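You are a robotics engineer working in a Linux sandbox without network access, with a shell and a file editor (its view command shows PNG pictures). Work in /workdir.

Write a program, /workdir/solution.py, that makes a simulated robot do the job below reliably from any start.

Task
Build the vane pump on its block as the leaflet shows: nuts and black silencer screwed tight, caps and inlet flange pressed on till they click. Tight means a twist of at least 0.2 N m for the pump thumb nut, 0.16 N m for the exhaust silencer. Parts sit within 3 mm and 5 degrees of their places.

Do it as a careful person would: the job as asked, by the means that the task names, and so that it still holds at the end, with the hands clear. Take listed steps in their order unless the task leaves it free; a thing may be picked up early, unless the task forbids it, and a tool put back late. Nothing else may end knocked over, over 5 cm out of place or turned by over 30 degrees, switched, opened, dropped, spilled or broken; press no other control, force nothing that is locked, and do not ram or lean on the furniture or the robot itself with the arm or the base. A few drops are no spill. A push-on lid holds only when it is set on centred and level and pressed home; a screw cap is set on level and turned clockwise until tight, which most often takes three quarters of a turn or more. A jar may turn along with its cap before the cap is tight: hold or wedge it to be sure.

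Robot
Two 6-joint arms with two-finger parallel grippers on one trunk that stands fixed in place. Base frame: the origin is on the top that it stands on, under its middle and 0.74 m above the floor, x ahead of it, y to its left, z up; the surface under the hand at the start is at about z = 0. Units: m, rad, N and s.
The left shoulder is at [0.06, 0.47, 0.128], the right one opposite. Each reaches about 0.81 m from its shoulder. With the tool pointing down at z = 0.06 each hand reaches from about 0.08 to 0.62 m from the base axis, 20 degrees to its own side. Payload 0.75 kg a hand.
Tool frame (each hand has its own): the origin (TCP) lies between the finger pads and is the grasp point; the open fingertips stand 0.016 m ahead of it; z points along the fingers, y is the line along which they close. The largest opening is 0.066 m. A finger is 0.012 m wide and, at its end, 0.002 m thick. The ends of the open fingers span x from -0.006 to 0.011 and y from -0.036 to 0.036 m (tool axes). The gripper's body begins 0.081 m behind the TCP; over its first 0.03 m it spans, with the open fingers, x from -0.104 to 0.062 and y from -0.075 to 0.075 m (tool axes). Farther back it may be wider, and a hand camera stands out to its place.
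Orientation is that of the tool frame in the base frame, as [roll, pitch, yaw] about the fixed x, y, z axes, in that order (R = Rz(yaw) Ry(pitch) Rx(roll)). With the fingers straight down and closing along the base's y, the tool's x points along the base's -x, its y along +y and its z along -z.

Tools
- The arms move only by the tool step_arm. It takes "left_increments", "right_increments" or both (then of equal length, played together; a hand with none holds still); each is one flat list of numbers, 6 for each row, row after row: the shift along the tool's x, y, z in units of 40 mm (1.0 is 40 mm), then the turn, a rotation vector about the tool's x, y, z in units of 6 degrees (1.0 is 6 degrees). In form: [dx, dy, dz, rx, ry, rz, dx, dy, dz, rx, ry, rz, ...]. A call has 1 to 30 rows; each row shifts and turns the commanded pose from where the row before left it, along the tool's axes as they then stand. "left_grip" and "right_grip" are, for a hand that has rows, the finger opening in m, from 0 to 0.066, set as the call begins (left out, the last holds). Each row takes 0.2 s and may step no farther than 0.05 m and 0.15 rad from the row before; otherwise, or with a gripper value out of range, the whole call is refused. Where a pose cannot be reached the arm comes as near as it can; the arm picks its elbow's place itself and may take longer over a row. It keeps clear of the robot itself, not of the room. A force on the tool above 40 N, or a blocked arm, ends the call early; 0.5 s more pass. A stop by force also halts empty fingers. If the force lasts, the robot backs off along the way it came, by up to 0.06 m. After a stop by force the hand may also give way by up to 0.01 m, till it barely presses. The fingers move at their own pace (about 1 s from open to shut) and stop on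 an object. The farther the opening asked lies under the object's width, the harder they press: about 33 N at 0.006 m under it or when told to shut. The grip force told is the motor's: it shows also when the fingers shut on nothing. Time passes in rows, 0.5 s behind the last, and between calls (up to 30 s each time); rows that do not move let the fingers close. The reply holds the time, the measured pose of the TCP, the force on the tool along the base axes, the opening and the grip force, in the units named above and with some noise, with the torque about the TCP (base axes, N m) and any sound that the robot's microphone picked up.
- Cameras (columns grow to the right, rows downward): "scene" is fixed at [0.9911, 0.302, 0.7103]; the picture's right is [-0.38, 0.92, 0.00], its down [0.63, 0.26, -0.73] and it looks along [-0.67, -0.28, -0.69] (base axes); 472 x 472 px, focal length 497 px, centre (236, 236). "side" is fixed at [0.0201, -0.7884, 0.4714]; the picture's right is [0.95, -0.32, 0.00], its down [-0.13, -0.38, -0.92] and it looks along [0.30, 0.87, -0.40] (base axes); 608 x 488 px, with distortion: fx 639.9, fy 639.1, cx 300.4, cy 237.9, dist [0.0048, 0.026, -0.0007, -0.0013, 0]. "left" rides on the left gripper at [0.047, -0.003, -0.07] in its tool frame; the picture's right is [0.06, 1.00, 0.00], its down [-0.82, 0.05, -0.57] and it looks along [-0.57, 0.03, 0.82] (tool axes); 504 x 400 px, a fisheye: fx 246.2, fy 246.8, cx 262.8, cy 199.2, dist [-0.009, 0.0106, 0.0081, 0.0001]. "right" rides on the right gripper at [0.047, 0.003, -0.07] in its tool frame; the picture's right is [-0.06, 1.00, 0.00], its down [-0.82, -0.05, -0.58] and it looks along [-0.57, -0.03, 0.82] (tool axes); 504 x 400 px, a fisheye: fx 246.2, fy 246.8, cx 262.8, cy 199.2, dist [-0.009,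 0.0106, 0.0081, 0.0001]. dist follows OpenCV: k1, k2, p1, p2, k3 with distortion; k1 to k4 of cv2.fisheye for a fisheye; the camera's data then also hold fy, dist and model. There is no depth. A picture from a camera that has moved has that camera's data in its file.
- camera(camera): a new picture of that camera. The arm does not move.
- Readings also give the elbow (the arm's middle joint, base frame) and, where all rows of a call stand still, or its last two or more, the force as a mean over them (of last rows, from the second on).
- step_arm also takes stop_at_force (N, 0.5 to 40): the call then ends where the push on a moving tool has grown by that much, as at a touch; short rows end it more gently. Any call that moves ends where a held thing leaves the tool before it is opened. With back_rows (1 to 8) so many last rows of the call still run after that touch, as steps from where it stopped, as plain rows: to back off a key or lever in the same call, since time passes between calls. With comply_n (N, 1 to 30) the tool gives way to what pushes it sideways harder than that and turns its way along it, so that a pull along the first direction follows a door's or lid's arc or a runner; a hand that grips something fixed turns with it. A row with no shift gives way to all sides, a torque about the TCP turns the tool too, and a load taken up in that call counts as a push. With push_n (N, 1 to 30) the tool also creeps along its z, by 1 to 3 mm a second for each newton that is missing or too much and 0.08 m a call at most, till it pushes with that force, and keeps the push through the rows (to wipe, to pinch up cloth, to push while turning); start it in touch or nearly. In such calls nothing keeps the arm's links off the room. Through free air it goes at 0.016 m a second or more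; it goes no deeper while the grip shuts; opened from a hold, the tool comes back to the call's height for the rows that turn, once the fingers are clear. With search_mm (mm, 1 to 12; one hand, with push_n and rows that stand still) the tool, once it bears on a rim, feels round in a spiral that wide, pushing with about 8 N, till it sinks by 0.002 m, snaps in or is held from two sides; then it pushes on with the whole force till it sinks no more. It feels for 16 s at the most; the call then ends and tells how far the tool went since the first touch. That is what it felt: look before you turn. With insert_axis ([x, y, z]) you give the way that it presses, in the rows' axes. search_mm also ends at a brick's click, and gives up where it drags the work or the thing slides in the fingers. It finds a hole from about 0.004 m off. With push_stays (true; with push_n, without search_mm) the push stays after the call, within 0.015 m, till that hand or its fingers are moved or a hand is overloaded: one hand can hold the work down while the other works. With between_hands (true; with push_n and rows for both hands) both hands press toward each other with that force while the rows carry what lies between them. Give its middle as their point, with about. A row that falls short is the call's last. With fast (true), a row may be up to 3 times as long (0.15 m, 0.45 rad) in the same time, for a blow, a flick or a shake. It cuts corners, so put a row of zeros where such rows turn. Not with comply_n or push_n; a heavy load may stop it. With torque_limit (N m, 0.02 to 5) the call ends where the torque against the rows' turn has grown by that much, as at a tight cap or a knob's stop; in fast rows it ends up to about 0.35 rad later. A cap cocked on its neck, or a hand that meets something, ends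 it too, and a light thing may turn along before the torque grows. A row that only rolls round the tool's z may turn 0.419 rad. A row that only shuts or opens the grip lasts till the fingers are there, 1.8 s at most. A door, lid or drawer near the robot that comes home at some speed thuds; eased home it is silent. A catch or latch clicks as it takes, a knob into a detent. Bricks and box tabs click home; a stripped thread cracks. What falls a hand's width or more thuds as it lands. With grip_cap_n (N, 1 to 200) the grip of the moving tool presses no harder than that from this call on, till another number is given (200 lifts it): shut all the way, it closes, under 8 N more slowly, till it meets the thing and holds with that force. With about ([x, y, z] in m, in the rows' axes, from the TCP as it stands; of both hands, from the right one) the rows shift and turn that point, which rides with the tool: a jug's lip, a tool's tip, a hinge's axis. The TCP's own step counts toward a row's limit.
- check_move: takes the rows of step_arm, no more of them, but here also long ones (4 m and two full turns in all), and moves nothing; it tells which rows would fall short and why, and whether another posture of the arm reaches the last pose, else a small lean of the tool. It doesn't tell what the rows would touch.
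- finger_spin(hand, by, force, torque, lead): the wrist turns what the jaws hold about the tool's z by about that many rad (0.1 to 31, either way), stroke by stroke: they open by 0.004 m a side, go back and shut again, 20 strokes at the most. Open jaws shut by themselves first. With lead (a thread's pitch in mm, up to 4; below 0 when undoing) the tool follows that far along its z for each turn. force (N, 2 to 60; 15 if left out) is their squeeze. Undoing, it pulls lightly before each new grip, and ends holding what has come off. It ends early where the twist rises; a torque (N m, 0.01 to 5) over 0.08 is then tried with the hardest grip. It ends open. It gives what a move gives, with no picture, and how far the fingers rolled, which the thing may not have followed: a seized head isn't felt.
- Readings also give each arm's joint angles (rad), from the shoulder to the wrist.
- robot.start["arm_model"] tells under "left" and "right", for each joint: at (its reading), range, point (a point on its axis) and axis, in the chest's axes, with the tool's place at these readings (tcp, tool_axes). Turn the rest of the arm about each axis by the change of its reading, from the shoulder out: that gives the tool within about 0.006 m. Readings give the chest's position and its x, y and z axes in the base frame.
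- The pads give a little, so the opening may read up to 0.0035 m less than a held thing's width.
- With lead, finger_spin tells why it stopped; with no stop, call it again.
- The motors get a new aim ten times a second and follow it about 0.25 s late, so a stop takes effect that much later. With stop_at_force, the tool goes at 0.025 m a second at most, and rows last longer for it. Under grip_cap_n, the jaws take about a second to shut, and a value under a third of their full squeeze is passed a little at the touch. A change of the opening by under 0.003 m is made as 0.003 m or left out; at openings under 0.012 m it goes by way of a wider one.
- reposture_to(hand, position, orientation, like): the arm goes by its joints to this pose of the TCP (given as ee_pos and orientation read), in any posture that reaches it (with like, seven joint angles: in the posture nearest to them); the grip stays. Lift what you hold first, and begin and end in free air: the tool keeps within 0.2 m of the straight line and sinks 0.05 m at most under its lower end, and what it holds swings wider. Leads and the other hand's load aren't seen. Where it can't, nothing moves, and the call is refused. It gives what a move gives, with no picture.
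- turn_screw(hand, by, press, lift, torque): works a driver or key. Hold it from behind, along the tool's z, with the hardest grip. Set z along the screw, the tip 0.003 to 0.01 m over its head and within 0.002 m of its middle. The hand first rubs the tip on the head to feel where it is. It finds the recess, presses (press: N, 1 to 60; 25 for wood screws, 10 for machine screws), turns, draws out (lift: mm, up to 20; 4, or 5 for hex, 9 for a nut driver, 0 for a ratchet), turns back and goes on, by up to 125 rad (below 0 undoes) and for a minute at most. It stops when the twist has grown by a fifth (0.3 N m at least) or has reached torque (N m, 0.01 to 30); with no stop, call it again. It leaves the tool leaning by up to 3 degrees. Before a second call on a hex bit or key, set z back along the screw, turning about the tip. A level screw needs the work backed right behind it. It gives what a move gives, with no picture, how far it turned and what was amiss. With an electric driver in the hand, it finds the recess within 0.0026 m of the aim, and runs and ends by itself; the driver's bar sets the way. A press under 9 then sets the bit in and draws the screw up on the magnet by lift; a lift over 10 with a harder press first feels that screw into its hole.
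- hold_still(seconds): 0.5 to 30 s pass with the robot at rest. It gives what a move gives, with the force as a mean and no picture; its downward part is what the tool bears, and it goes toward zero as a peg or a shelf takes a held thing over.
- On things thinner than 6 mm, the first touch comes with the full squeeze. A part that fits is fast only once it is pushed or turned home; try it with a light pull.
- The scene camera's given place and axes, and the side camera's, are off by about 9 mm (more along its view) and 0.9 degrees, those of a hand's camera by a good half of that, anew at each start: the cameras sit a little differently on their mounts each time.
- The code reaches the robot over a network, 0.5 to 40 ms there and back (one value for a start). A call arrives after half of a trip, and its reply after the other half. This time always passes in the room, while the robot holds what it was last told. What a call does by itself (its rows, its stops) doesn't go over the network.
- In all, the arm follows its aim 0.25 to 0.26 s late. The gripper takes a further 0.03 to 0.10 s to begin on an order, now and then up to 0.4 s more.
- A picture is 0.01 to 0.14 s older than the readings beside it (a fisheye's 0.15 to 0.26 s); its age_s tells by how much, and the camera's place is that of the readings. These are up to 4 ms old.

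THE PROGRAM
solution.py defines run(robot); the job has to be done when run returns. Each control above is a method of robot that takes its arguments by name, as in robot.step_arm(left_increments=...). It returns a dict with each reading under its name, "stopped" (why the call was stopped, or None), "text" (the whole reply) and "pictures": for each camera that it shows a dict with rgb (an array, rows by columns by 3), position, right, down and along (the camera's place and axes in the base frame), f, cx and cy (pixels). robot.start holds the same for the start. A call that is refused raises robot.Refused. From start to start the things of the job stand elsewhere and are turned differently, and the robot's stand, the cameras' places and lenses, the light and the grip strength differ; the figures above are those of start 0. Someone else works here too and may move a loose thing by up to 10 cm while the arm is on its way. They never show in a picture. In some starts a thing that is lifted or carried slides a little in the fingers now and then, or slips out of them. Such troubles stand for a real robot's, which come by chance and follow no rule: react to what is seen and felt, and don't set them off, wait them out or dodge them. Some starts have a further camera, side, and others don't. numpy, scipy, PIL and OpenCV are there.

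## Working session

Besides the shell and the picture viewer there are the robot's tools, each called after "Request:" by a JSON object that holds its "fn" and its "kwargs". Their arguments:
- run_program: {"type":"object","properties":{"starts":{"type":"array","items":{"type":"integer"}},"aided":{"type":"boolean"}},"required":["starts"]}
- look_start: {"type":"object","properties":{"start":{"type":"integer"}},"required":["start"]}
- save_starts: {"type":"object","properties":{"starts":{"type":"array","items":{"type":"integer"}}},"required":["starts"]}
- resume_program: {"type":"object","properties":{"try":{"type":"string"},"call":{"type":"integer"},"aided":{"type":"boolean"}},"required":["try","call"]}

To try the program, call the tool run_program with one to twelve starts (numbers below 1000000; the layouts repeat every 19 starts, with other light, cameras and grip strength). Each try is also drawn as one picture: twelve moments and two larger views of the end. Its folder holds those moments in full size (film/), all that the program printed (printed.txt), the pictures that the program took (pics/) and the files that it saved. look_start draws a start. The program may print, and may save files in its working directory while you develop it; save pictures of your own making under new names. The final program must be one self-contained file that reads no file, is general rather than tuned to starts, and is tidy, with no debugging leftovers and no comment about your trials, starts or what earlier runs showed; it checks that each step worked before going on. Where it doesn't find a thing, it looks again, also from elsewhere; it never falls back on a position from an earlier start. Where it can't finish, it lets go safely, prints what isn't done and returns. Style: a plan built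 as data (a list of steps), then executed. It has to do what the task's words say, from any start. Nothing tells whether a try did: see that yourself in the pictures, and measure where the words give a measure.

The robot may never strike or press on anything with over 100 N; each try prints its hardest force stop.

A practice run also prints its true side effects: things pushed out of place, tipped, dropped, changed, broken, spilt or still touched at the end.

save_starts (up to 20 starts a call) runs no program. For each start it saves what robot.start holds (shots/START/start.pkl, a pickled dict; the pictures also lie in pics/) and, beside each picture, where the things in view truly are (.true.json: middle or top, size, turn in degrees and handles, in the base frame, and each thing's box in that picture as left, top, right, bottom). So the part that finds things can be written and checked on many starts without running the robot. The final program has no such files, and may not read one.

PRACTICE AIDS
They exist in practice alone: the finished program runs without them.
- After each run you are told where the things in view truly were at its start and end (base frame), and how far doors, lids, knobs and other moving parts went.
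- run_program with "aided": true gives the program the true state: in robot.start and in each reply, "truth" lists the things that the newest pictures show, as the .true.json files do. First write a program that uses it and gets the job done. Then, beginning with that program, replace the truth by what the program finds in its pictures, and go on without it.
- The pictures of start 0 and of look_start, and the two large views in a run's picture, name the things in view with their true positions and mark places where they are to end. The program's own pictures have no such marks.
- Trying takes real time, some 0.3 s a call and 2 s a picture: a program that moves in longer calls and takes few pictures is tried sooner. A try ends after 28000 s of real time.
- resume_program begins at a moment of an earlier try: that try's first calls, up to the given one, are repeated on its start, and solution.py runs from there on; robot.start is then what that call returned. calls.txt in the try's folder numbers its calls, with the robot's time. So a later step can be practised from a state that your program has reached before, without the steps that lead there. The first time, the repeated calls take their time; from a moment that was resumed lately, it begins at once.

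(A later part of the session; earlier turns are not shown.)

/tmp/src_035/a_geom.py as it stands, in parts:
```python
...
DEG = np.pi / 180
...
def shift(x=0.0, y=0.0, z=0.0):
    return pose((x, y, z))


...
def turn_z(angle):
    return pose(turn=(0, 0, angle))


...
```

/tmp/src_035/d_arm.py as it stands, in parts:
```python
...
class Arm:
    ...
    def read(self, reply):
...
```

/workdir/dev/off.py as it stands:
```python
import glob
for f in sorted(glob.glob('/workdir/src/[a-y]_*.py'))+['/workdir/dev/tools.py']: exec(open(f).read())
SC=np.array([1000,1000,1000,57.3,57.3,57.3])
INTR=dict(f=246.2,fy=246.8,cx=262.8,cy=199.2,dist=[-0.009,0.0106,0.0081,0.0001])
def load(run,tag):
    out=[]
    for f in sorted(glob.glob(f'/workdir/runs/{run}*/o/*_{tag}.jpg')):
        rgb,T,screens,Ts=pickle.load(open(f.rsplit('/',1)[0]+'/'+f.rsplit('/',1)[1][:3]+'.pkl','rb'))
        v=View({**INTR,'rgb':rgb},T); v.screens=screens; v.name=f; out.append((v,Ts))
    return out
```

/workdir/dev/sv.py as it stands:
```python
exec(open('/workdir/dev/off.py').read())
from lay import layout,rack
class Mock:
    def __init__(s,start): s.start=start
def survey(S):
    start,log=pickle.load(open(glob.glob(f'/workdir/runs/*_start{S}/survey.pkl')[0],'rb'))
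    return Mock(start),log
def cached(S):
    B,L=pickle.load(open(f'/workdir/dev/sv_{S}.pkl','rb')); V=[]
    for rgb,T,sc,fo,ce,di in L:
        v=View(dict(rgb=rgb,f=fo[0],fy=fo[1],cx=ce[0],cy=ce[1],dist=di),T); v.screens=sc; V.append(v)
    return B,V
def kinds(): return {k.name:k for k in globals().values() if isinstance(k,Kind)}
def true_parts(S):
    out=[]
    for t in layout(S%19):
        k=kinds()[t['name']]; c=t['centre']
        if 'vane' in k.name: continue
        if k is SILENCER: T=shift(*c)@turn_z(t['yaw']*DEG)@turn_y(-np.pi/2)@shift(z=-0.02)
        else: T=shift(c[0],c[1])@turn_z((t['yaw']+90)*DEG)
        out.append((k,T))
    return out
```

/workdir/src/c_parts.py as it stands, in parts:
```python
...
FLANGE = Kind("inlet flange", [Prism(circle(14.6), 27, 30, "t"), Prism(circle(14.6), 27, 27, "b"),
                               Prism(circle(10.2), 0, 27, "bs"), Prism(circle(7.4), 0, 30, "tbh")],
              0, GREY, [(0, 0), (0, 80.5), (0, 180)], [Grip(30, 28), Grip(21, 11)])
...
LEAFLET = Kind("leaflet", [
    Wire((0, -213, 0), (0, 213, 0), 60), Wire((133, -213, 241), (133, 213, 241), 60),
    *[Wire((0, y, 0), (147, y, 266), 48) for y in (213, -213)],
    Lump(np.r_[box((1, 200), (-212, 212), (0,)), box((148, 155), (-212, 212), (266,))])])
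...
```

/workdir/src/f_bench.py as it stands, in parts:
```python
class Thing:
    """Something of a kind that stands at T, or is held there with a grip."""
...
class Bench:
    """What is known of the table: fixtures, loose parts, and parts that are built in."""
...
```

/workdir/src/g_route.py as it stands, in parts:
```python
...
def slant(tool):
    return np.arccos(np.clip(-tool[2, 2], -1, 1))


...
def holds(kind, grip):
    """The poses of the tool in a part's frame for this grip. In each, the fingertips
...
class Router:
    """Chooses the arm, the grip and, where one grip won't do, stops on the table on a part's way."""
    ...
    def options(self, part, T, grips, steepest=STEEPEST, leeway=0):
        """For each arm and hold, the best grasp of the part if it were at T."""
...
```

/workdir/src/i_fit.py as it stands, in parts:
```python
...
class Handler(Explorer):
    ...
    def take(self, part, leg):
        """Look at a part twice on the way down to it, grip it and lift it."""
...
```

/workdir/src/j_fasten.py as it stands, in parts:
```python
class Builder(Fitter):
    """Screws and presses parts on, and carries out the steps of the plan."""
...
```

```bash
cd /workdir; f=runs/036_start237/trace.txt; awk '/===== 15 /,0' $f | grep -v -E "CHECKPOINT|settle|lower|REPLY \S+ None" | cut -c1-190; grep -B12 -A6 "STOP" runs/036_start236/trace.txt | cut -c1-170; for s in 230 235 236 237 238; do echo $s; grep -E "\] rotor|===== (4|9) " runs/036_start$s/trace.txt | awk '{printf "%s ", ($2=="=====")?"|":$NF}'; echo; done
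```

```text
[1092] ===== 15 press the inlet flange 2116.0
[1092] route inlet flange ['left 4/4 (0.0,0.0) [0.31 0.  ]']
[1098] refit inlet flange 0.61 0.99 [-0.15  1.13  1.57 -0.    0.03 -0.  ] 232
[1100] refit inlet flange 0.66 0.94 [ 0.19 -1.29 -0.11  0.1   0.19 -0.  ] 233
[1105] held 29.0 21.3 0.71 0.99 [ 0.19  0.22  0.97  0.3   0.19 -0.02] 234
[1106] REPLY step_arm stopped in row 6 (left hand): the held thing left the tool; the commanded pose is now the measured one {'stopped in row 6 (left hand)': 'the held thing left the tool; t
[1106] STOP stopped in row 6 (left hand): the held thing left the tool; the commanded pose is now the  [-2.2  2.9 -1.5] [ 0.77  0.67  0.7  -0.03  1.58 -0.03]
[1107] TROUBLE the inlet flange isn't between the fingers
[1113] seek inlet flange 2 0.6 [510.47 128.87  15.24] [235, 236]
[1122] confirm inlet flange 3 0.61 78 [510.6  128.32  15.12] [-0. -0. -1.] [237, 238, 239]
[1123] route inlet flange ('LIFT', 'left', 8, (0.0), 0.021, 0.034)
[1127] refit inlet flange 0.59 0.98 [-0.25  0.51  0.3   0.1  -0.03 -0.  ] 240
[1129] refit inlet flange 0.62 0.98 [-0.07 -0.35  0.48 -0.    0.12 -0.  ] 241
[1135] held 20.0 20.7 0.51 0.93 [-0.59  0.15  0.54 -0.13  0.06  0.03] 242
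[1139] held 20.0 23.4 0.57 0.93 [ 0.12 -0.18 -0.13  0.2   0.15 -0.03] 243
[1145] route inlet flange ('LIFT', 'left', 8, (0.0), 0.021, 0.034)
[1148] refit inlet flange 0.68 0.98 [ 0.31  0.84 -0.89  0.08 -0.06  0.  ] 244
[1150] refit inlet flange 0.62 0.98 [ 0.3   0.14 -0.42  0.03  0.01 -0.  ] 245
[1155] held 20.0 19.9 0.5 0.91 [-0.    0.02  0.48  0.04 -0.2  -0.  ] 246
[1159] held 20.0 21.3 0.53 0.91 [-0.09  0.01 -0.13 -0.07  0.18  0.01] 247
[1165] route inlet flange ('LIFT', 'left', 0, (0.0), 0.021, 0.034)
[1168] refit inlet flange 0.69 0.98 [ 0.54  0.1  -1.14  0.45 -0.05  0.  ] 248
[1170] refit inlet flange 0.68 0.98 [ 0.66  0.61 -1.38 -0.02 -0.03  0.  ] 249
[1175] held 20.0 22.1 0.57 0.89 [-1.12 -0.17  1.02  0.11  1.37 -0.  ] 250
[1176] REPLY step_arm stopped in row 6 (left hand): the held thing left the tool; the commanded pose is now the measured one {'stopped in row 6 (left hand)': 'the held thing left the tool; t
[1176] STOP stopped in row 6 (left hand): the held thing left the tool; the commanded pose is now the  [ 0.3  4.5 -2.7] [ 1.38 -0.12  1.86 -0.03  1.35 -0.13]
[1177] TROUBLE the inlet flange isn't between the fingers
[1183] seek inlet flange 2 0.73 [ 76.93 156.19  15.28] [251, 252]
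[1192] confirm inlet flange 3 0.64 82 [ 76.83 156.51  16.07] [ 0.  0. -1.] [253, 254, 255]
[1193] route inlet flange ('LIFT', 'left', 0, (0.0), 0.021, 0.034)
[1197] refit inlet flange 0.65 0.99 [ 0.03  0.31 -0.83  0.18  0.2   0.  ] 256
[1199] refit inlet flange 0.61 0.98 [-0.19  0.28 -0.93  0.13 -0.09  0.  ] 257
[1204] held 19.7 22.0 0.57 0.89 [-1.01  0.25  1.79  0.01  0.08  0.  ] 258
[1208] held 19.7 20.7 0.52 0.91 [ 0.2   0.03  0.19  0.01  0.08 -0.  ] 259
[1214] route inlet flange ('LIFT', 'left', 0, (0.0), 0.021, 0.034)
[1217] refit inlet flange 0.78 0.99 [-0.21  0.71 -0.05  0.18  0.19  0.  ] 260
[1219] refit inlet flange 0.59 0.98 [-0.03  0.27 -1.12  0.02  0.09 -0.  ] 261
[1224] held 19.7 20.8 0.52 0.91 [-0.24  0.3   0.67  0.06  0.12  0.  ] 262
[1228] held 19.7 22.5 0.56 0.91 [-0.1   0.03  0.35 -0.04  1.7   0.  ] 263
[1234] route inlet flange ('LIFT', 'left', 0, (0.0), 0.021, 0.034)
[1237] refit inlet flange 0.73 0.98 [-0.03  0.01 -0.59  0.22  0.39  0.  ] 264
[1239] refit inlet flange 0.64 0.98 [-0.18  0.63 -2.24  0.04  0.05  0.  ] 265
[1244] held 20.0 19.9 0.5 0.92 [ 0.47  0.3   1.16  0.   -0.15  0.  ] 266
[1248] held 20.0 20.9 0.52 0.92 [ 0.04 -0.12 -0.04  0.04  0.05 -0.  ] 267
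[1254] route inlet flange ('LIFT', 'left', 0, (0.0), 0.021, 0.034)
[1257] refit inlet flange 0.6 0.98 [ 0.47 -0.95  1.24  0.25  0.15  0.  ] 268
[1259] refit inlet flange 0.54 0.98 [-0.59 -0.13  0.04 -0.04  0.09 -0.  ] 269
[1266] held 20.0 21.2 0.53 0.9 [ 0.22  0.62 -1.38 -0.13  1.98 -0.  ] 270
[1270] held 20.0 20.7 0.53 0.88 [-0.16  0.08 -0.04 -0.22 -0.15  0.  ] 271
[1276] route inlet flange ('LIFT', 'left', 0, (0.0), 0.021, 0.034)
[1279] refit inlet flange 0.7 0.98 [-0.39  0.38 -0.74  0.21  0.52  0.  ] 272
[1281] refit inlet flange 0.67 0.98 [-0.26  0.59 -1.73  0.03  0.04  0.  ] 273
[1286] held 20.0 19.5 0.49 0.91 [-0.98  0.3   1.28 -0.03  0.    0.  ] 274
[1290] held 20.0 21.2 0.53 0.91 [-0.08 -0.05  0.67  0.11  2.37  0.  ] 275
[1296] route inlet flange ('LIFT', 'left', 0, (0.0), 0.021, 0.034)
[1299] refit inlet flange 0.63 0.98 [-0.37  0.09  0.69  0.25 -0.06 -0.  ] 276
[1301] refit inlet flange 0.59 0.98 [-0.08 -0.41  0.85 -0.05  0.14 -0.  ] 277
[1308] held 20.0 23.6 0.59 0.91 [ 0.21  0.34 -0.68 -0.04  2.2  -0.  ] 278
[1312] held 20.0 19.1 0.48 0.91 [-0.16 -0.07  0.    0.11 -0.29 -0.  ] 279
[1318] route inlet flange ('LIFT', 'left', 0, (0.0), 0.021, 0.034)
[1321] refit inlet flange 0.67 0.98 [-0.08  0.4  -0.85  0.2   0.47 -0.  ] 280
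[1323] refit inlet flange 0.64 0.98 [-0.17  0.38 -2.09  0.05  0.04  0.  ] 281
[1330] held 19.7 22.2 0.56 0.91 [-0.45  0.39  1.43  0.05  0.15  0.  ] 282
[1334] held 19.7 19.8 0.5 0.92 [ 0.49  0.01  0.31 -0.03  0.02  0.  ] 283
[1340] route inlet flange ('LIFT', 'left', 0, (0.0), 0.021, 0.034)
[1343] refit inlet flange 0.6 0.98 [ 0.04 -2.57  1.16  0.15  0.15  0.  ] 284
[1345] refit inlet flange 0.57 0.98 [-0.13  0.43 -0.26 -0.1   0.21 -0.  ] 285
[1350] held 19.7 19.9 0.5 0.9 [-0.11  0.27 -1.01  0.07  0.05  0.  ] 286
[1354] held 19.7 21.7 0.54 0.91 [ 0.09  0.24 -0.67 -0.11 -1.86 -0.  ] 287
[1360] route inlet flange ('LIFT', 'left', 0, (0.0), 0.021, 0.034)
[1363] refit inlet flange 0.67 0.98 [-0.19  0.33 -1.5   0.15  0.28  0.  ] 288
[1365] refit inlet flange 0.66 0.98 [-0.09  0.59 -0.82  0.06  0.06  0.  ] 289
[1370] held 19.7 20.8 0.52 0.91 [-1.21  0.19  0.99  0.01  0.08  0.  ] 290
[1371] REPLY step_arm stopped in row 6 (left hand): the held thing left the tool; the commanded pose is now the measured one {'stopped in row 6 (left hand)': 'the held thing left the tool; t
[1371] STOP stopped in row 6 (left hand): the held thing left the tool; the commanded pose is now the  [ 0.4  5.  -2.8] [ 1.38 -0.11  1.85 -0.04  1.36 -0.13]
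[1372] TROUBLE the inlet flange isn't between the fingers
[1378] seek inlet flange 2 0.73 [182.8  157.6   13.04] [291, 292]
[1386] confirm inlet flange 3 0.61 59 [182.63 157.59  14.09] [-0.99 -0.    0.17] [293, 294, 295]
[1387] route inlet flange ['left 35/45 (0.6,0.8) [0.12 0.16]', 'left 0/0 (0.0,0.0) [0.31 0.  ]']
[1391] refit inlet flange 0.71 1.0 [-1.13  0.48  1.16  0.21 -0.12 -0.04] 296
[1393] refit inlet flange 0.73 1.0 [-0.57  0.65  1.25 -0.21 -0.09  0.03] 297
[1398] held 28.7 16.7 0.73 1.0 [-0.14  0.65  1.88  0.04  0.02  0.05] 298
[1401] held 28.7 18.6 0.81 1.0 [ 0.05 -0.08 -0.2  -0.06  0.04 -0.06] 299
[1407] route inlet flange ['left 0/0 (0.0,0.0) [0.31 0.  ]']
[1411] refit inlet flange 0.91 0.97 [ 0.08 -0.11  1.62 -0.02 -0.06 -0.  ] 300
[1413] refit inlet flange 0.84 1.0 [ 0.46 -0.33  1.14  0.06 -0.11 -0.  ] 301
[1420] held 28.7 21.6 0.74 1.0 [-0.09  0.02  0.09  0.05  0.05 -0.  ] 302
[1423] held 28.7 16.2 0.55 1.0 [-0.15  0.04 -0.01 -0.21  0.07 -0.01] 303
[1423] block 0.76 104 [-0.2  -1.22  2.35 -0.14  0.13 -0.04] 304
[1427] held 28.7 16.7 0.57 1.0 [ 0.02 -0.07  0.09  0.03  0.05  0.  ] 305
[1427] block 0.76 106 [ 0.06 -0.19  0.92  0.13 -0.02 -0.01] 306
[1435] held 28.7 20.6 0.7 1.0 [-0.1   0.02  0.11  0.12  0.25 -0.  ] 307
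[1435] block 0.77 104 [ 0.   -0.7   1.42  0.06 -0.01 -0.02] 308
[1435] INSERTED [-0.06 -0.27 -3.5   0.07 -0.16  0.19]
[1443] pressed 0.0  [ 4.1 -7.7 11.6] [0.24 0.49 1.1 ]
[1444] pressed 0.004  [ 4.2 -6.9 14.8] [0.24 0.3  0.98]
[1445] pressed 0.008 snap [ 3.2 -5.6 20. ] [0.04 0.63 0.16]
[1450] block 0.73 140 [ 0.44 -0.35  0.8   0.    0.08 -0.03] 309
[1450] inspect inlet flange 0.61 0.99 16 [-0.09 -0.05  0.69  0.04  0.04 -0.  ] [9.9 9.7 7.7 5.3] True 310
[1037] settle 0 [1.2  0.53 1.69]
[1038] shut 0.0304 23.3 [0.28 0.43 1.75]
[1039] turned -0.007 [ 10.4 -24.2   0.7] 0.0304 [0.07 0.01 1.2 ]
[1042] settle 0 [0.99 0.55 1.92]
[1043] shut 0.0304 23.7 [0.26 0.94 1.62]
[1044] turned -0.0 [  8.6 -23.4   2.8] 0.0304 [ 0.5  -0.39  1.24]
[1048] settle 1 [0.57 0.66 0.67]
[1049] shut 0.0304 23.2 [0.06 0.74 0.71]
[1050] turned 0.114 [ 11.4 -25.4   1.8] 0.0304 [ 0.19 -0.19  0.52]
[1053] settle 0 [0.77 0.84 0.51]
[1054] shut 0.0304 23.5 [ 0.55  1.74 -1.91]
[1055] REPLY step_arm stopped in row 10 (left hand): the force on the tool passed its limit at 40 N (the readings are from after the stop); the commanded pose is now the 
[1055] STOP stopped in row 10 (left hand): the force on the tool passed its limit at 40 N (the reading [-4.8 14.5 -3.3] [ 1.11  0.69  1.06 -0.16  1.33 -2.01]
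[1056] turned -0.037 [-0.8  5.4 -1.8] 0.0277 [12.95 -1.74 -1.66]
[1059] block 0.76 67 [ 0.03 -0.57 -0.02  0.21 -0.08 -0.05] 217
[1059] height 0.83 0.98 [ 0.3   0.09  1.36 -0.02  0.07  0.  ] 218
[1062] settle 2 [-4.24 -1.22 -0.5 ]
[1063] shut 0.0308 23.4 [-0.28 -1.16 -0.15]
[1064] turned 0.452 [ 10.1 -22.2   2.3] 0.0308 [-1.97  0.67 -0.36]
230
-0.15] 0.38] 0.64] | -0.04] 0.04] -0.41] | 
235
-0.22] -0.72] 0.01] | ] 1.43] 1.62] | 
236
] ] 1.73] | -0.39] ] -3.75] | 
237
-0.13] -0.12] 0.15] | -0.37] -0.23] ] | 
238
-0.39] -0.49] -0.07] | -0.23] -0.08] -0.61] | 
```

```bash
cd /workdir; grep -h -o "'heard': '[^']*'" runs/036*/trace.txt | sort | uniq -c; for s in 230 235 236 237 238; do echo $s; grep -E "\] turned|===== 1[0-3] " runs/036_start$s/trace.txt | awk '{printf "%s ", ($2=="=====")?"\n   ":$3}'; echo; done
cat > dev/r6.py <<'E'
exec(open('/workdir/dev/sv.py').read())
import time
def trace(*a): pass
def bench_of(S):
    K=kinds(); B,V=cached(S); L=[Thing(K[n],T) for n,T in pickle.load(open(f'/workdir/dev/bench_{S}.pkl','rb'))]
    b=Bench(B); b.fixtures+=[t for t in L if t.kind is LEAFLET]; b.loose=L[5:]; return b
def show(l): return f"{l.arm.side[0]}{slant(l.take.tool)/DEG:.0f}/{slant(l.give.tool)/DEG:.0f}({l.take.cost:.1f},{l.give.cost:.1f})"
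S=104
r,log=survey(S); F=Builder(r); F.bench=b=bench_of(S); F.router=R=Router(b,F.arms)
p=[q for q in b.loose if q.kind is FLANGE][0]; b.loose=[p]
for rest in FLANGE.rests[1:]:
  for yaw in ([0] if abs(rest[2,2])>0.9 else range(0,360,45)):
    T=shift(0.2,0.2)@turn_z(yaw*DEG)@rest
    print(rest[2,2].round(2),yaw,[(a.side[0],i,round(slant(g.tool)/DEG),round(g.cost,1)) for (a,i),g in R.options(p,T,FLANGE.grips).items() if a.side=='left'])
print([(round(g.width*1000),round(np.arctan2(-G[0,2],-G[2,2])/DEG)) for g in FLANGE.grips for G in holds(FLANGE,g)])
E
python3 dev/r6.py
```

```text
     15 'heard': 'snap'
230

    0.091 0.034 0.083 0.063 0.085 0.114 0.035 0.074 0.039 0.103 0.057 0.035 0.018 0.092 0.029 0.036 -0.005 0.048 0.013 0.042 0.035 0.015 0.087 0.304 0.17 0.181 0.26 0.328 
    0.061 0.053 0.05 0.031 0.066 0.021 0.093 0.048 0.038 -0.015 0.027 0.026 0.034 0.085 0.054 0.041 0.042 0.071 0.08 0.044 0.048 0.36 0.105 0.199 0.319 
    -0.003 0.059 0.057 0.092 0.056 0.053 0.052 0.017 0.079 0.055 0.024 0.047 0.027 0.477 0.531 
    
235

    0.025 0.04 0.061 0.025 0.062 0.106 0.093 0.035 0.036 0.087 0.037 0.026 0.075 0.041 0.046 0.096 0.043 0.033 0.053 0.022 0.037 0.097 0.291 0.411 
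    0.06 0.033 0.073 0.044 0.04 0.052 0.042 0.05 0.079 0.041 0.014 0.063 0.033 0.06 0.06 0.04 0.077 0.061 0.049 0.07 0.073 0.269 0.353 0.209 0.403 
    0.024 0.045 0.026 0.074 0.059 0.017 0.041 0.029 0.026 0.064 0.1 0.474 0.536 
    
236

    0.112 0.049 0.094 0.114 0.024 0.014 0.052 0.068 0.064 0.073 0.042 0.02 0.065 0.042 0.064 0.064 0.029 0.066 0.029 0.109 0.102 0.047 0.053 0.042 0.406 0.05 0.161 0.329 
    0.041 0.039 0.046 0.069 0.061 0.062 0.043 0.034 0.004 0.038 0.021 0.043 0.01 0.034 0.03 -0.019 -0.003 0.053 0.068 -0.014 0.02 0.179 0.28 0.071 0.197 0.336 
    0.057 0.051 0.001 -0.009 0.058 0.034 0.034 0.031 -0.007 -0.0 0.114 -0.037 0.452 0.298 
    
237

    0.025 0.04 0.023 0.06 0.064 0.043 0.017 0.063 0.038 -0.007 0.007 0.056 0.029 0.045 0.046 0.029 0.007 0.041 0.073 0.041 0.014 0.089 0.392 0.189 0.235 0.377 
    0.043 -0.002 0.029 0.037 0.028 0.016 0.042 0.018 0.075 0.055 -0.029 0.045 0.066 0.009 0.047 0.055 0.058 0.053 0.051 0.022 0.057 0.145 0.139 0.227 0.323 0.066 0.176 0.282 
    0.099 0.096 0.083 0.1 0.091 0.063 0.065 0.051 0.088 0.119 0.094 0.057 0.095 0.455 0.356 
    
238

    0.011 0.082 0.04 0.072 0.005 0.016 0.016 0.059 0.006 0.075 0.005 0.02 0.019 0.032 -0.005 0.054 0.086 0.005 0.036 0.029 0.056 0.206 0.167 0.357 0.429 
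    0.028 0.045 0.058 0.026 0.032 0.111 0.034 0.03 0.072 0.051 0.055 0.045 0.01 0.105 0.104 0.106 0.097 0.025 0.056 0.001 0.063 0.292 0.317 
    0.073 0.078 0.041 0.058 0.064 0.016 0.029 0.039 0.055 0.074 0.039 0.062 0.07 0.354 0.443 
    
0.17 0 [('l', 10, 39, np.float64(0.7)), ('l', 11, 32, np.float64(0.5)), ('l', 12, 24, np.float64(0.3)), ('l', 13, 17, np.float64(0.2)), ('l', 14, 9, np.float64(0.1)), ('l', 15, 2, np.float64(0.1)), ('l', 16, 5, np.float64(0.1)), ('l', 17, 13, np.float64(0.1)), ('l', 18, 21, np.float64(0.2)), ('l', 19, 28, np.float64(0.4)), ('l', 20, 36, np.float64(0.6)), ('l', 21, 43, np.float64(0.8)), ('l', 22, 51, np.float64(1.1)), ('l', 32, 36, np.float64(0.5)), ('l', 33, 28, np.float64(0.3)), ('l', 34, 20, np.float64(0.2)), ('l', 35, 13, np.float64(0.1)), ('l', 36, 5, np.float64(0.0)), ('l', 37, 2, np.float64(0.0)), ('l', 38, 9, np.float64(0.1)), ('l', 39, 17, np.float64(0.2)), ('l', 40, 24, np.float64(0.3)), ('l', 41, 32, np.float64(0.5)), ('l', 42, 40, np.float64(0.7)), ('l', 43, 47, np.float64(1.0)), ('l', 44, 54, np.float64(1.8)), ('l', 58, 39, np.float64(0.7)), ('l', 59, 32, np.float64(0.5)), ('l', 60, 24, np.float64(0.3)), ('l', 61, 17, np.float64(0.2)), ('l', 62, 9, np.float64(0.1)), ('l', 63, 2, np.float64(0.1)), ('l', 64, 5, np.float64(0.1)), ('l', 65, 13, np.float64(0.2)), ('l', 66, 21, np.float64(0.3)), ('l', 67, 28, np.float64(0.4)), ('l', 68, 20, np.float64(0.2)), ('l', 69, 13, np.float64(0.1)), ('l', 70, 5, np.float64(0.1)), ('l', 71, 2, np.float64(0.0)), ('l', 72, 9, np.float64(0.1)), ('l', 73, 17, np.float64(0.2)), ('l', 74, 24, np.float64(0.3)), ('l', 75, 32, np.float64(0.5)), ('l', 76, 40, np.float64(0.8)), ('l', 77, 47, np.float64(1.0))]
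0.17 45 [('l', 10, 39, np.float64(0.6)), ('l', 11, 32, np.float64(0.4)), ('l', 12, 24, np.float64(0.3)), ('l', 13, 17, np.float64(0.1)), ('l', 14, 9, np.float64(0.1)), ('l', 15, 2, np.float64(0.0)), ('l', 16, 5, np.float64(0.1)), ('l', 17, 13, np.float64(0.1)), ('l', 18, 21, np.float64(0.2)), ('l', 19, 28, np.float64(0.4)), ('l', 20, 36, np.float64(0.6)), ('l', 21, 43, np.float64(0.8)), ('l', 22, 51, np.float64(1.1)), ('l', 32, 36, np.float64(0.6)), ('l', 33, 28, np.float64(0.4)), ('l', 34, 20, np.float64(0.2)), ('l', 35, 13, np.float64(0.1)), ('l', 36, 5, np.float64(0.1)), ('l', 37, 2, np.float64(0.1)), ('l', 38, 9, np.float64(0.1)), ('l', 39, 17, np.float64(0.2)), ('l', 40, 24, np.float64(0.3)), ('l', 41, 32, np.float64(0.5)), ('l', 42, 40, np.float64(0.7)), ('l', 43, 47, np.float64(1.0)), ('l', 44, 54, np.float64(1.7)), ('l', 58, 39, np.float64(0.7)), ('l', 59, 32, np.float64(0.5)), ('l', 60, 24, np.float64(0.3)), ('l', 61, 17, np.float64(0.2)), ('l', 62, 9, np.float64(0.1)), ('l', 63, 2, np.float64(0.1)), ('l', 64, 5, np.float64(0.1)), ('l', 65, 13, np.float64(0.1)), ('l', 66, 21, np.float64(0.3)), ('l', 67, 28, np.float64(0.4)), ('l', 68, 20, np.float64(0.2)), ('l', 69, 13, np.float64(0.1)), ('l', 70, 5, np.float64(0.1)), ('l', 71, 2, np.float64(0.1)), ('l', 72, 9, np.float64(0.1)), ('l', 73, 17, np.float64(0.2)), ('l', 74, 24, np.float64(0.3)), ('l', 75, 32, np.float64(0.5)), ('l', 76, 40, np.float64(0.7)), ('l', 77, 47, np.float64(1.0))]
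0.17 90 [('l', 10, 39, np.float64(0.6)), ('l', 11, 32, np.float64(0.4)), ('l', 12, 24, np.float64(0.2)), ('l', 13, 17, np.float64(0.1)), ('l', 14, 9, np.float64(0.1)), ('l', 15, 2, np.float64(0.0)), ('l', 16, 5, np.float64(0.0)), ('l', 17, 13, np.float64(0.1)), ('l', 18, 21, np.float64(0.2)), ('l', 19, 28, np.float64(0.4)), ('l', 20, 36, np.float64(0.7)), ('l', 21, 43, np.float64(1.0)), ('l', 22, 51, np.float64(1.4)), ('l', 32, 36, np.float64(0.7)), ('l', 33, 28, np.float64(0.4)), ('l', 34, 20, np.float64(0.2)), ('l', 35, 13, np.float64(0.1)), ('l', 36, 5, np.float64(0.1)), ('l', 37, 2, np.float64(0.1)), ('l', 38, 9, np.float64(0.2)), ('l', 39, 17, np.float64(0.4)), ('l', 40, 24, np.float64(0.5)), ('l', 41, 32, np.float64(0.7)), ('l', 42, 40, np.float64(1.0)), ('l', 43, 47, np.float64(1.2)), ('l', 58, 39, np.float64(0.6)), ('l', 59, 32, np.float64(0.4)), ('l', 60, 24, np.float64(0.3)), ('l', 61, 17, np.float64(0.2)), ('l', 62, 9, np.float64(0.1)), ('l', 63, 2, np.float64(0.0)), ('l', 64, 5, np.float64(0.1)), ('l', 65, 13, np.float64(0.1)), ('l', 66, 21, np.float64(0.2)), ('l', 67, 28, np.float64(0.5)), ('l', 68, 20, np.float64(0.3)), ('l', 69, 13, np.float64(0.2)), ('l', 70, 5, np.float64(0.1)), ('l', 71, 2, np.float64(0.2)), ('l', 72, 9, np.float64(0.3)), ('l', 73, 17, np.float64(0.4)), ('l', 74, 24, np.float64(0.6)), ('l', 75, 32, np.float64(0.8)), ('l', 76, 40, np.float64(1.0)), ('l', 77, 47, np.float64(1.3))]
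0.17 135 [('l', 10, 39, np.float64(0.6)), ('l', 11, 32, np.float64(0.4)), ('l', 12, 24, np.float64(0.2)), ('l', 13, 17, np.float64(0.1)), ('l', 14, 9, np.float64(0.1)), ('l', 15, 2, np.float64(0.0)), ('l', 16, 5, np.float64(0.0)), ('l', 17, 13, np.float64(0.1)), ('l', 18, 21, np.float64(0.2)), ('l', 19, 28, np.float64(0.5)), ('l', 20, 36, np.float64(0.8)), ('l', 21, 43, np.float64(1.1)), ('l', 32, 36, np.float64(0.8)), ('l', 33, 28, np.float64(0.5)), ('l', 34, 20, np.float64(0.3)), ('l', 35, 13, np.float64(0.2)), ('l', 36, 5, np.float64(0.2)), ('l', 37, 2, np.float64(0.3)), ('l', 38, 9, np.float64(0.4)), ('l', 39, 17, np.float64(0.6)), ('l', 40, 24, np.float64(0.7)), ('l', 41, 32, np.float64(0.9)), ('l', 42, 40, np.float64(1.1)), ('l', 43, 47, np.float64(1.4)), ('l', 58, 39, np.float64(0.6)), ('l', 59, 32, np.float64(0.4)), ('l', 60, 24, np.float64(0.3)), ('l', 61, 17, np.float64(0.2)), ('l', 62, 9, np.float64(0.1)), ('l', 63, 2, np.float64(0.0)), ('l', 64, 5, np.float64(0.1)), ('l', 65, 13, np.float64(0.1)), ('l', 66, 21, np.float64(0.2)), ('l', 67, 28, np.float64(0.5)), ('l', 68, 20, np.float64(0.3)), ('l', 69, 13, np.float64(0.2)), ('l', 70, 5, np.float64(0.3)), ('l', 71, 2, np.float64(0.4)), ('l', 72, 9, np.float64(0.5)), ('l', 73, 17, np.float64(0.6)), ('l', 74, 24, np.float64(0.8)), ('l', 75, 32, np.float64(1.0)), ('l', 76, 40, np.float64(1.2))]
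0.17 180 [('l', 10, 39, np.float64(0.6)), ('l', 11, 32, np.float64(0.4)), ('l', 12, 24, np.float64(0.3)), ('l', 13, 17, np.float64(0.1)), ('l', 14, 9, np.float64(0.1)), ('l', 15, 2, np.float64(0.0)), ('l', 16, 5, np.float64(0.0)), ('l', 17, 13, np.float64(0.1)), ('l', 18, 21, np.float64(0.2)), ('l', 19, 28, np.float64(0.4)), ('l', 20, 36, np.float64(0.6)), ('l', 21, 43, np.float64(0.9)), ('l', 22, 51, np.float64(1.1)), ('l', 32, 36, np.float64(0.6)), ('l', 33, 28, np.float64(0.4)), ('l', 34, 20, np.float64(0.2)), ('l', 35, 13, np.float64(0.1)), ('l', 36, 5, np.float64(0.1)), ('l', 37, 2, np.float64(0.1)), ('l', 38, 9, np.float64(0.1)), ('l', 39, 17, np.float64(0.2)), ('l', 40, 24, np.float64(0.3)), ('l', 41, 32, np.float64(0.5)), ('l', 42, 40, np.float64(0.7)), ('l', 43, 47, np.float64(1.0)), ('l', 44, 54, np.float64(1.7)), ('l', 58, 39, np.float64(0.7)), ('l', 59, 32, np.float64(0.5)), ('l', 60, 24, np.float64(0.3)), ('l', 61, 17, np.float64(0.2)), ('l', 62, 9, np.float64(0.1)), ('l', 63, 2, np.float64(0.0)), ('l', 64, 5, np.float64(0.1)), ('l', 65, 13, np.float64(0.1)), ('l', 66, 21, np.float64(0.3)), ('l', 67, 28, np.float64(0.4)), ('l', 68, 20, np.float64(0.3)), ('l', 69, 13, np.float64(0.1)), ('l', 70, 5, np.float64(0.1)), ('l', 71, 2, np.float64(0.1)), ('l', 72, 9, np.float64(0.1)), ('l', 73, 17, np.float64(0.2)), ('l', 74, 24, np.float64(0.3)), ('l', 75, 32, np.float64(0.5)), ('l', 76, 40, np.float64(0.7)), ('l', 77, 47, np.float64(1.0))]
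0.17 225 [('l', 10, 39, np.float64(0.7)), ('l', 11, 32, np.float64(0.5)), ('l', 12, 24, np.float64(0.3)), ('l', 13, 17, np.float64(0.2)), ('l', 14, 9, np.float64(0.1)), ('l', 15, 2, np.float64(0.1)), ('l', 16, 5, np.float64(0.1)), ('l', 17, 13, np.float64(0.1)), ('l', 18, 21, np.float64(0.2)), ('l', 19, 28, np.float64(0.4)), ('l', 20, 36, np.float64(0.6)), ('l', 21, 43, np.float64(0.8)), ('l', 22, 51, np.float64(1.1)), ('l', 32, 36, np.float64(0.5)), ('l', 33, 28, np.float64(0.3)), ('l', 34, 20, np.float64(0.2)), ('l', 35, 13, np.float64(0.1)), ('l', 36, 5, np.float64(0.0)), ('l', 37, 2, np.float64(0.0)), ('l', 38, 9, np.float64(0.1)), ('l', 39, 17, np.float64(0.2)), ('l', 40, 24, np.float64(0.3)), ('l', 41, 32, np.float64(0.5)), ('l', 42, 40, np.float64(0.7)), ('l', 43, 47, np.float64(1.0)), ('l', 44, 54, np.float64(1.7)), ('l', 58, 39, np.float64(0.7)), ('l', 59, 32, np.float64(0.5)), ('l', 60, 24, np.float64(0.3)), ('l', 61, 17, np.float64(0.2)), ('l', 62, 9, np.float64(0.1)), ('l', 63, 2, np.float64(0.1)), ('l', 64, 5, np.float64(0.1)), ('l', 65, 13, np.float64(0.2)), ('l', 66, 21, np.float64(0.3)), ('l', 67, 28, np.float64(0.4)), ('l', 68, 20, np.float64(0.2)), ('l', 69, 13, np.float64(0.1)), ('l', 70, 5, np.float64(0.1)), ('l', 71, 2, np.float64(0.1)), ('l', 72, 9, np.float64(0.1)), ('l', 73, 17, np.float64(0.2)), ('l', 74, 24, np.float64(0.3)), ('l', 75, 32, np.float64(0.5)), ('l', 76, 40, np.float64(0.8)), ('l', 77, 47, np.float64(1.0))]
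0.17 270 [('l', 10, 39, np.float64(0.8)), ('l', 11, 32, np.float64(0.6)), ('l', 12, 24, np.float64(0.3)), ('l', 13, 17, np.float64(0.2)), ('l', 14, 9, np.float64(0.1)), ('l', 15, 2, np.float64(0.1)), ('l', 16, 5, np.float64(0.2)), ('l', 17, 13, np.float64(0.3)), ('l', 18, 21, np.float64(0.5)), ('l', 19, 28, np.float64(0.7)), ('l', 20, 36, np.float64(0.9)), ('l', 21, 43, np.float64(1.1)), ('l', 32, 36, np.float64(0.5)), ('l', 33, 28, np.float64(0.3)), ('l', 34, 20, np.float64(0.2)), ('l', 35, 13, np.float64(0.1)), ('l', 36, 5, np.float64(0.0)), ('l', 37, 2, np.float64(0.0)), ('l', 38, 9, np.float64(0.1)), ('l', 39, 17, np.float64(0.1)), ('l', 40, 24, np.float64(0.3)), ('l', 41, 32, np.float64(0.6)), ('l', 42, 40, np.float64(0.9)), ('l', 43, 47, np.float64(1.2)), ('l', 44, 54, np.float64(2.2)), ('l', 58, 39, np.float64(0.9)), ('l', 59, 32, np.float64(0.6)), ('l', 60, 24, np.float64(0.4)), ('l', 61, 17, np.float64(0.2)), ('l', 62, 9, np.float64(0.1)), ('l', 63, 2, np.float64(0.1)), ('l', 64, 5, np.float64(0.2)), ('l', 65, 13, np.float64(0.3)), ('l', 66, 21, np.float64(0.5)), ('l', 67, 28, np.float64(0.7)), ('l', 68, 20, np.float64(0.2)), ('l', 69, 13, np.float64(0.1)), ('l', 70, 5, np.float64(0.1)), ('l', 71, 2, np.float64(0.0)), ('l', 72, 9, np.float64(0.1)), ('l', 73, 17, np.float64(0.2)), ('l', 74, 24, np.float64(0.3)), ('l', 75, 32, np.float64(0.6)), ('l', 76, 40, np.float64(0.9)), ('l', 77, 47, np.float64(1.3))]
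0.17 315 [('l', 10, 39, np.float64(1.0)), ('l', 11, 32, np.float64(0.7)), ('l', 12, 24, np.float64(0.4)), ('l', 13, 17, np.float64(0.2)), ('l', 14, 9, np.float64(0.2)), ('l', 15, 2, np.float64(0.3)), ('l', 16, 5, np.float64(0.4)), ('l', 17, 13, np.float64(0.5)), ('l', 18, 21, np.float64(0.7)), ('l', 19, 28, np.float64(0.8)), ('l', 20, 36, np.float64(1.0)), ('l', 21, 43, np.float64(1.2)), ('l', 32, 36, np.float64(0.5)), ('l', 33, 28, np.float64(0.3)), ('l', 34, 20, np.float64(0.2)), ('l', 35, 13, np.float64(0.1)), ('l', 36, 5, np.float64(0.0)), ('l', 37, 2, np.float64(0.0)), ('l', 38, 9, np.float64(0.1)), ('l', 39, 17, np.float64(0.1)), ('l', 40, 24, np.float64(0.3)), ('l', 41, 32, np.float64(0.7)), ('l', 42, 40, np.float64(1.1)), ('l', 58, 39, np.float64(1.0)), ('l', 59, 32, np.float64(0.7)), ('l', 60, 24, np.float64(0.4)), ('l', 61, 17, np.float64(0.2)), ('l', 62, 9, np.float64(0.2)), ('l', 63, 2, np.float64(0.3)), ('l', 64, 5, np.float64(0.4)), ('l', 65, 13, np.float64(0.5)), ('l', 66, 21, np.float64(0.7)), ('l', 67, 28, np.float64(0.8)), ('l', 68, 20, np.float64(0.2)), ('l', 69, 13, np.float64(0.1)), ('l', 70, 5, np.float64(0.0)), ('l', 71, 2, np.float64(0.0)), ('l', 72, 9, np.float64(0.1)), ('l', 73, 17, np.float64(0.2)), ('l', 74, 24, np.float64(0.4)), ('l', 75, 32, np.float64(0.7)), ('l', 76, 40, np.float64(1.1))]
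-1.0 0 [('l', 2, 0, np.float64(0.3)), ('l', 3, 8, np.float64(0.3)), ('l', 4, 15, np.float64(0.3)), ('l', 5, 23, np.float64(0.5)), ('l', 6, 30, np.float64(0.7)), ('l', 7, 38, np.float64(0.9)), ('l', 8, 45, np.float64(1.1)), ('l', 9, 52, np.float64(2.5)), ('l', 45, 38, np.float64(0.8)), ('l', 46, 30, np.float64(0.6)), ('l', 47, 23, np.float64(0.4)), ('l', 48, 15, np.float64(0.3)), ('l', 49, 8, np.float64(0.3)), ('l', 50, 0, np.float64(0.0)), ('l', 51, 8, np.float64(0.0)), ('l', 52, 15, np.float64(0.1)), ('l', 53, 23, np.float64(0.2)), ('l', 54, 30, np.float64(0.4)), ('l', 55, 38, np.float64(0.6)), ('l', 56, 45, np.float64(0.9)), ('l', 57, 52, np.float64(1.1)), ('l', 79, 38, np.float64(0.5)), ('l', 80, 30, np.float64(0.3)), ('l', 81, 23, np.float64(0.2)), ('l', 82, 15, np.float64(0.1)), ('l', 83, 8, np.float64(0.0))]
[(30, 4), (30, -4), (30, 180), (30, 172), (30, 165), (30, 158), (30, 150), (30, 142), (30, 135), (30, 128), (30, 120), (30, 112), (30, 105), (30, 97), (30, 90), (30, 82), (30, 75), (30, 68), (30, 60), (30, 52), (30, 45), (30, 37), (30, 30), (30, 22), (30, 15), (30, 7), (30, 0), (30, -8), (30, -15), (30, -23), (30, -30), (30, -38), (30, -45), (30, -53), (30, -60), (30, -68), (30, -75), (30, -82), (30, -90), (30, -98), (30, -105), (30, -113), (30, -120), (30, -128), (30, -135), (30, -142), (30, -150), (30, -158), (30, -165), (30, -172), (21, 180), (21, 172), (21, 165), (21, 158), (21, 150), (21, 142), (21, 135), (21, 128), (21, 120), (21, 112), (21, 105), (21, 97), (21, 90), (21, 82), (21, 75), (21, 68), (21, 60), (21, 52), (21, -60), (21, -68), (21, -75), (21, -82), (21, -90), (21, -98), (21, -105), (21, -113), (21, -120), (21, -128), (21, -135), (21, -142), (21, -150), (21, -158), (21, -165), (21, -172)]
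```

```bash
cd /workdir; ls; ls src dev; wc -l src/*.py
```

```text
dev
pics
runs
shots
solution.py
src
start0
v
dev:
around.sh
b1.py
b2.pkl
b2.py
b3.pkl
b3.py
b4.pkl
b4.py
bench_100.pkl
bench_101.pkl
bench_102.pkl
bench_103.pkl
bench_104.pkl
bench_105.pkl
bench_106.pkl
bench_107.pkl
bench_108.pkl
bench_109.pkl
bench_110.pkl
bench_111.pkl
bench_112.pkl
bench_113.pkl
bench_114.pkl
bench_115.pkl
bench_116.pkl
bench_117.pkl
bench_118.pkl
blk.py
build.py
cam0.py
cm.py
crop.py
crop2.py
dbg.py
drop.py
ed.py
f0.py
f1.py
f2.py
ins.py
k1.py
k2.py
k3.py
kin.py
lay.py
lib0.py
mk.sh
mont.py
off.py
p1.py
p2.py
p3.py
p4.py
par.sh
plot.py
r1.py
r2.py
r3.py
r4.py
r5.py
r6.py
sh1.py
show.py
small.pkl
so.py
stat.py
sv.py
sv0.py
sv1.py
sv10.py
sv11.py
sv12.py
sv13.py
sv2.py
sv3.py
sv4.py
sv5.py
sv6.py
sv7.py
sv8.py
sv9.py
sv_100.pkl
sv_101.pkl
sv_102.pkl
sv_103.pkl
sv_104.pkl
sv_105.pkl
sv_106.pkl
sv_107.pkl
sv_108.pkl
sv_109.pkl
sv_110.pkl
sv_111.pkl
sv_112.pkl
sv_113.pkl
sv_114.pkl
sv_115.pkl
sv_116.pkl
sv_117.pkl
sv_118.pkl
t1.py
t2.py
t3.py
t4.py
tools.py
tr.sh
wall.py
x0.py
x1.py
x2.py
x3.py
x4.py
x5.py
x6.py
x7.py
y0.py
y1.py
y2.py
y3.py

src:
a_geom.py
b_vision.py
c_parts.py
d_arm.py
e_find.py
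f_bench.py
g_route.py
h_work.py
i_fit.py
j_fasten.py
k_plan.py
   105 src/a_geom.py
   324 src/b_vision.py
   155 src/c_parts.py
   293 src/d_arm.py
    66 src/e_find.py
   161 src/f_bench.py
   201 src/g_route.py
   225 src/h_work.py
   315 src/i_fit.py
   154 src/j_fasten.py
    51 src/k_plan.py
  2050 total
```

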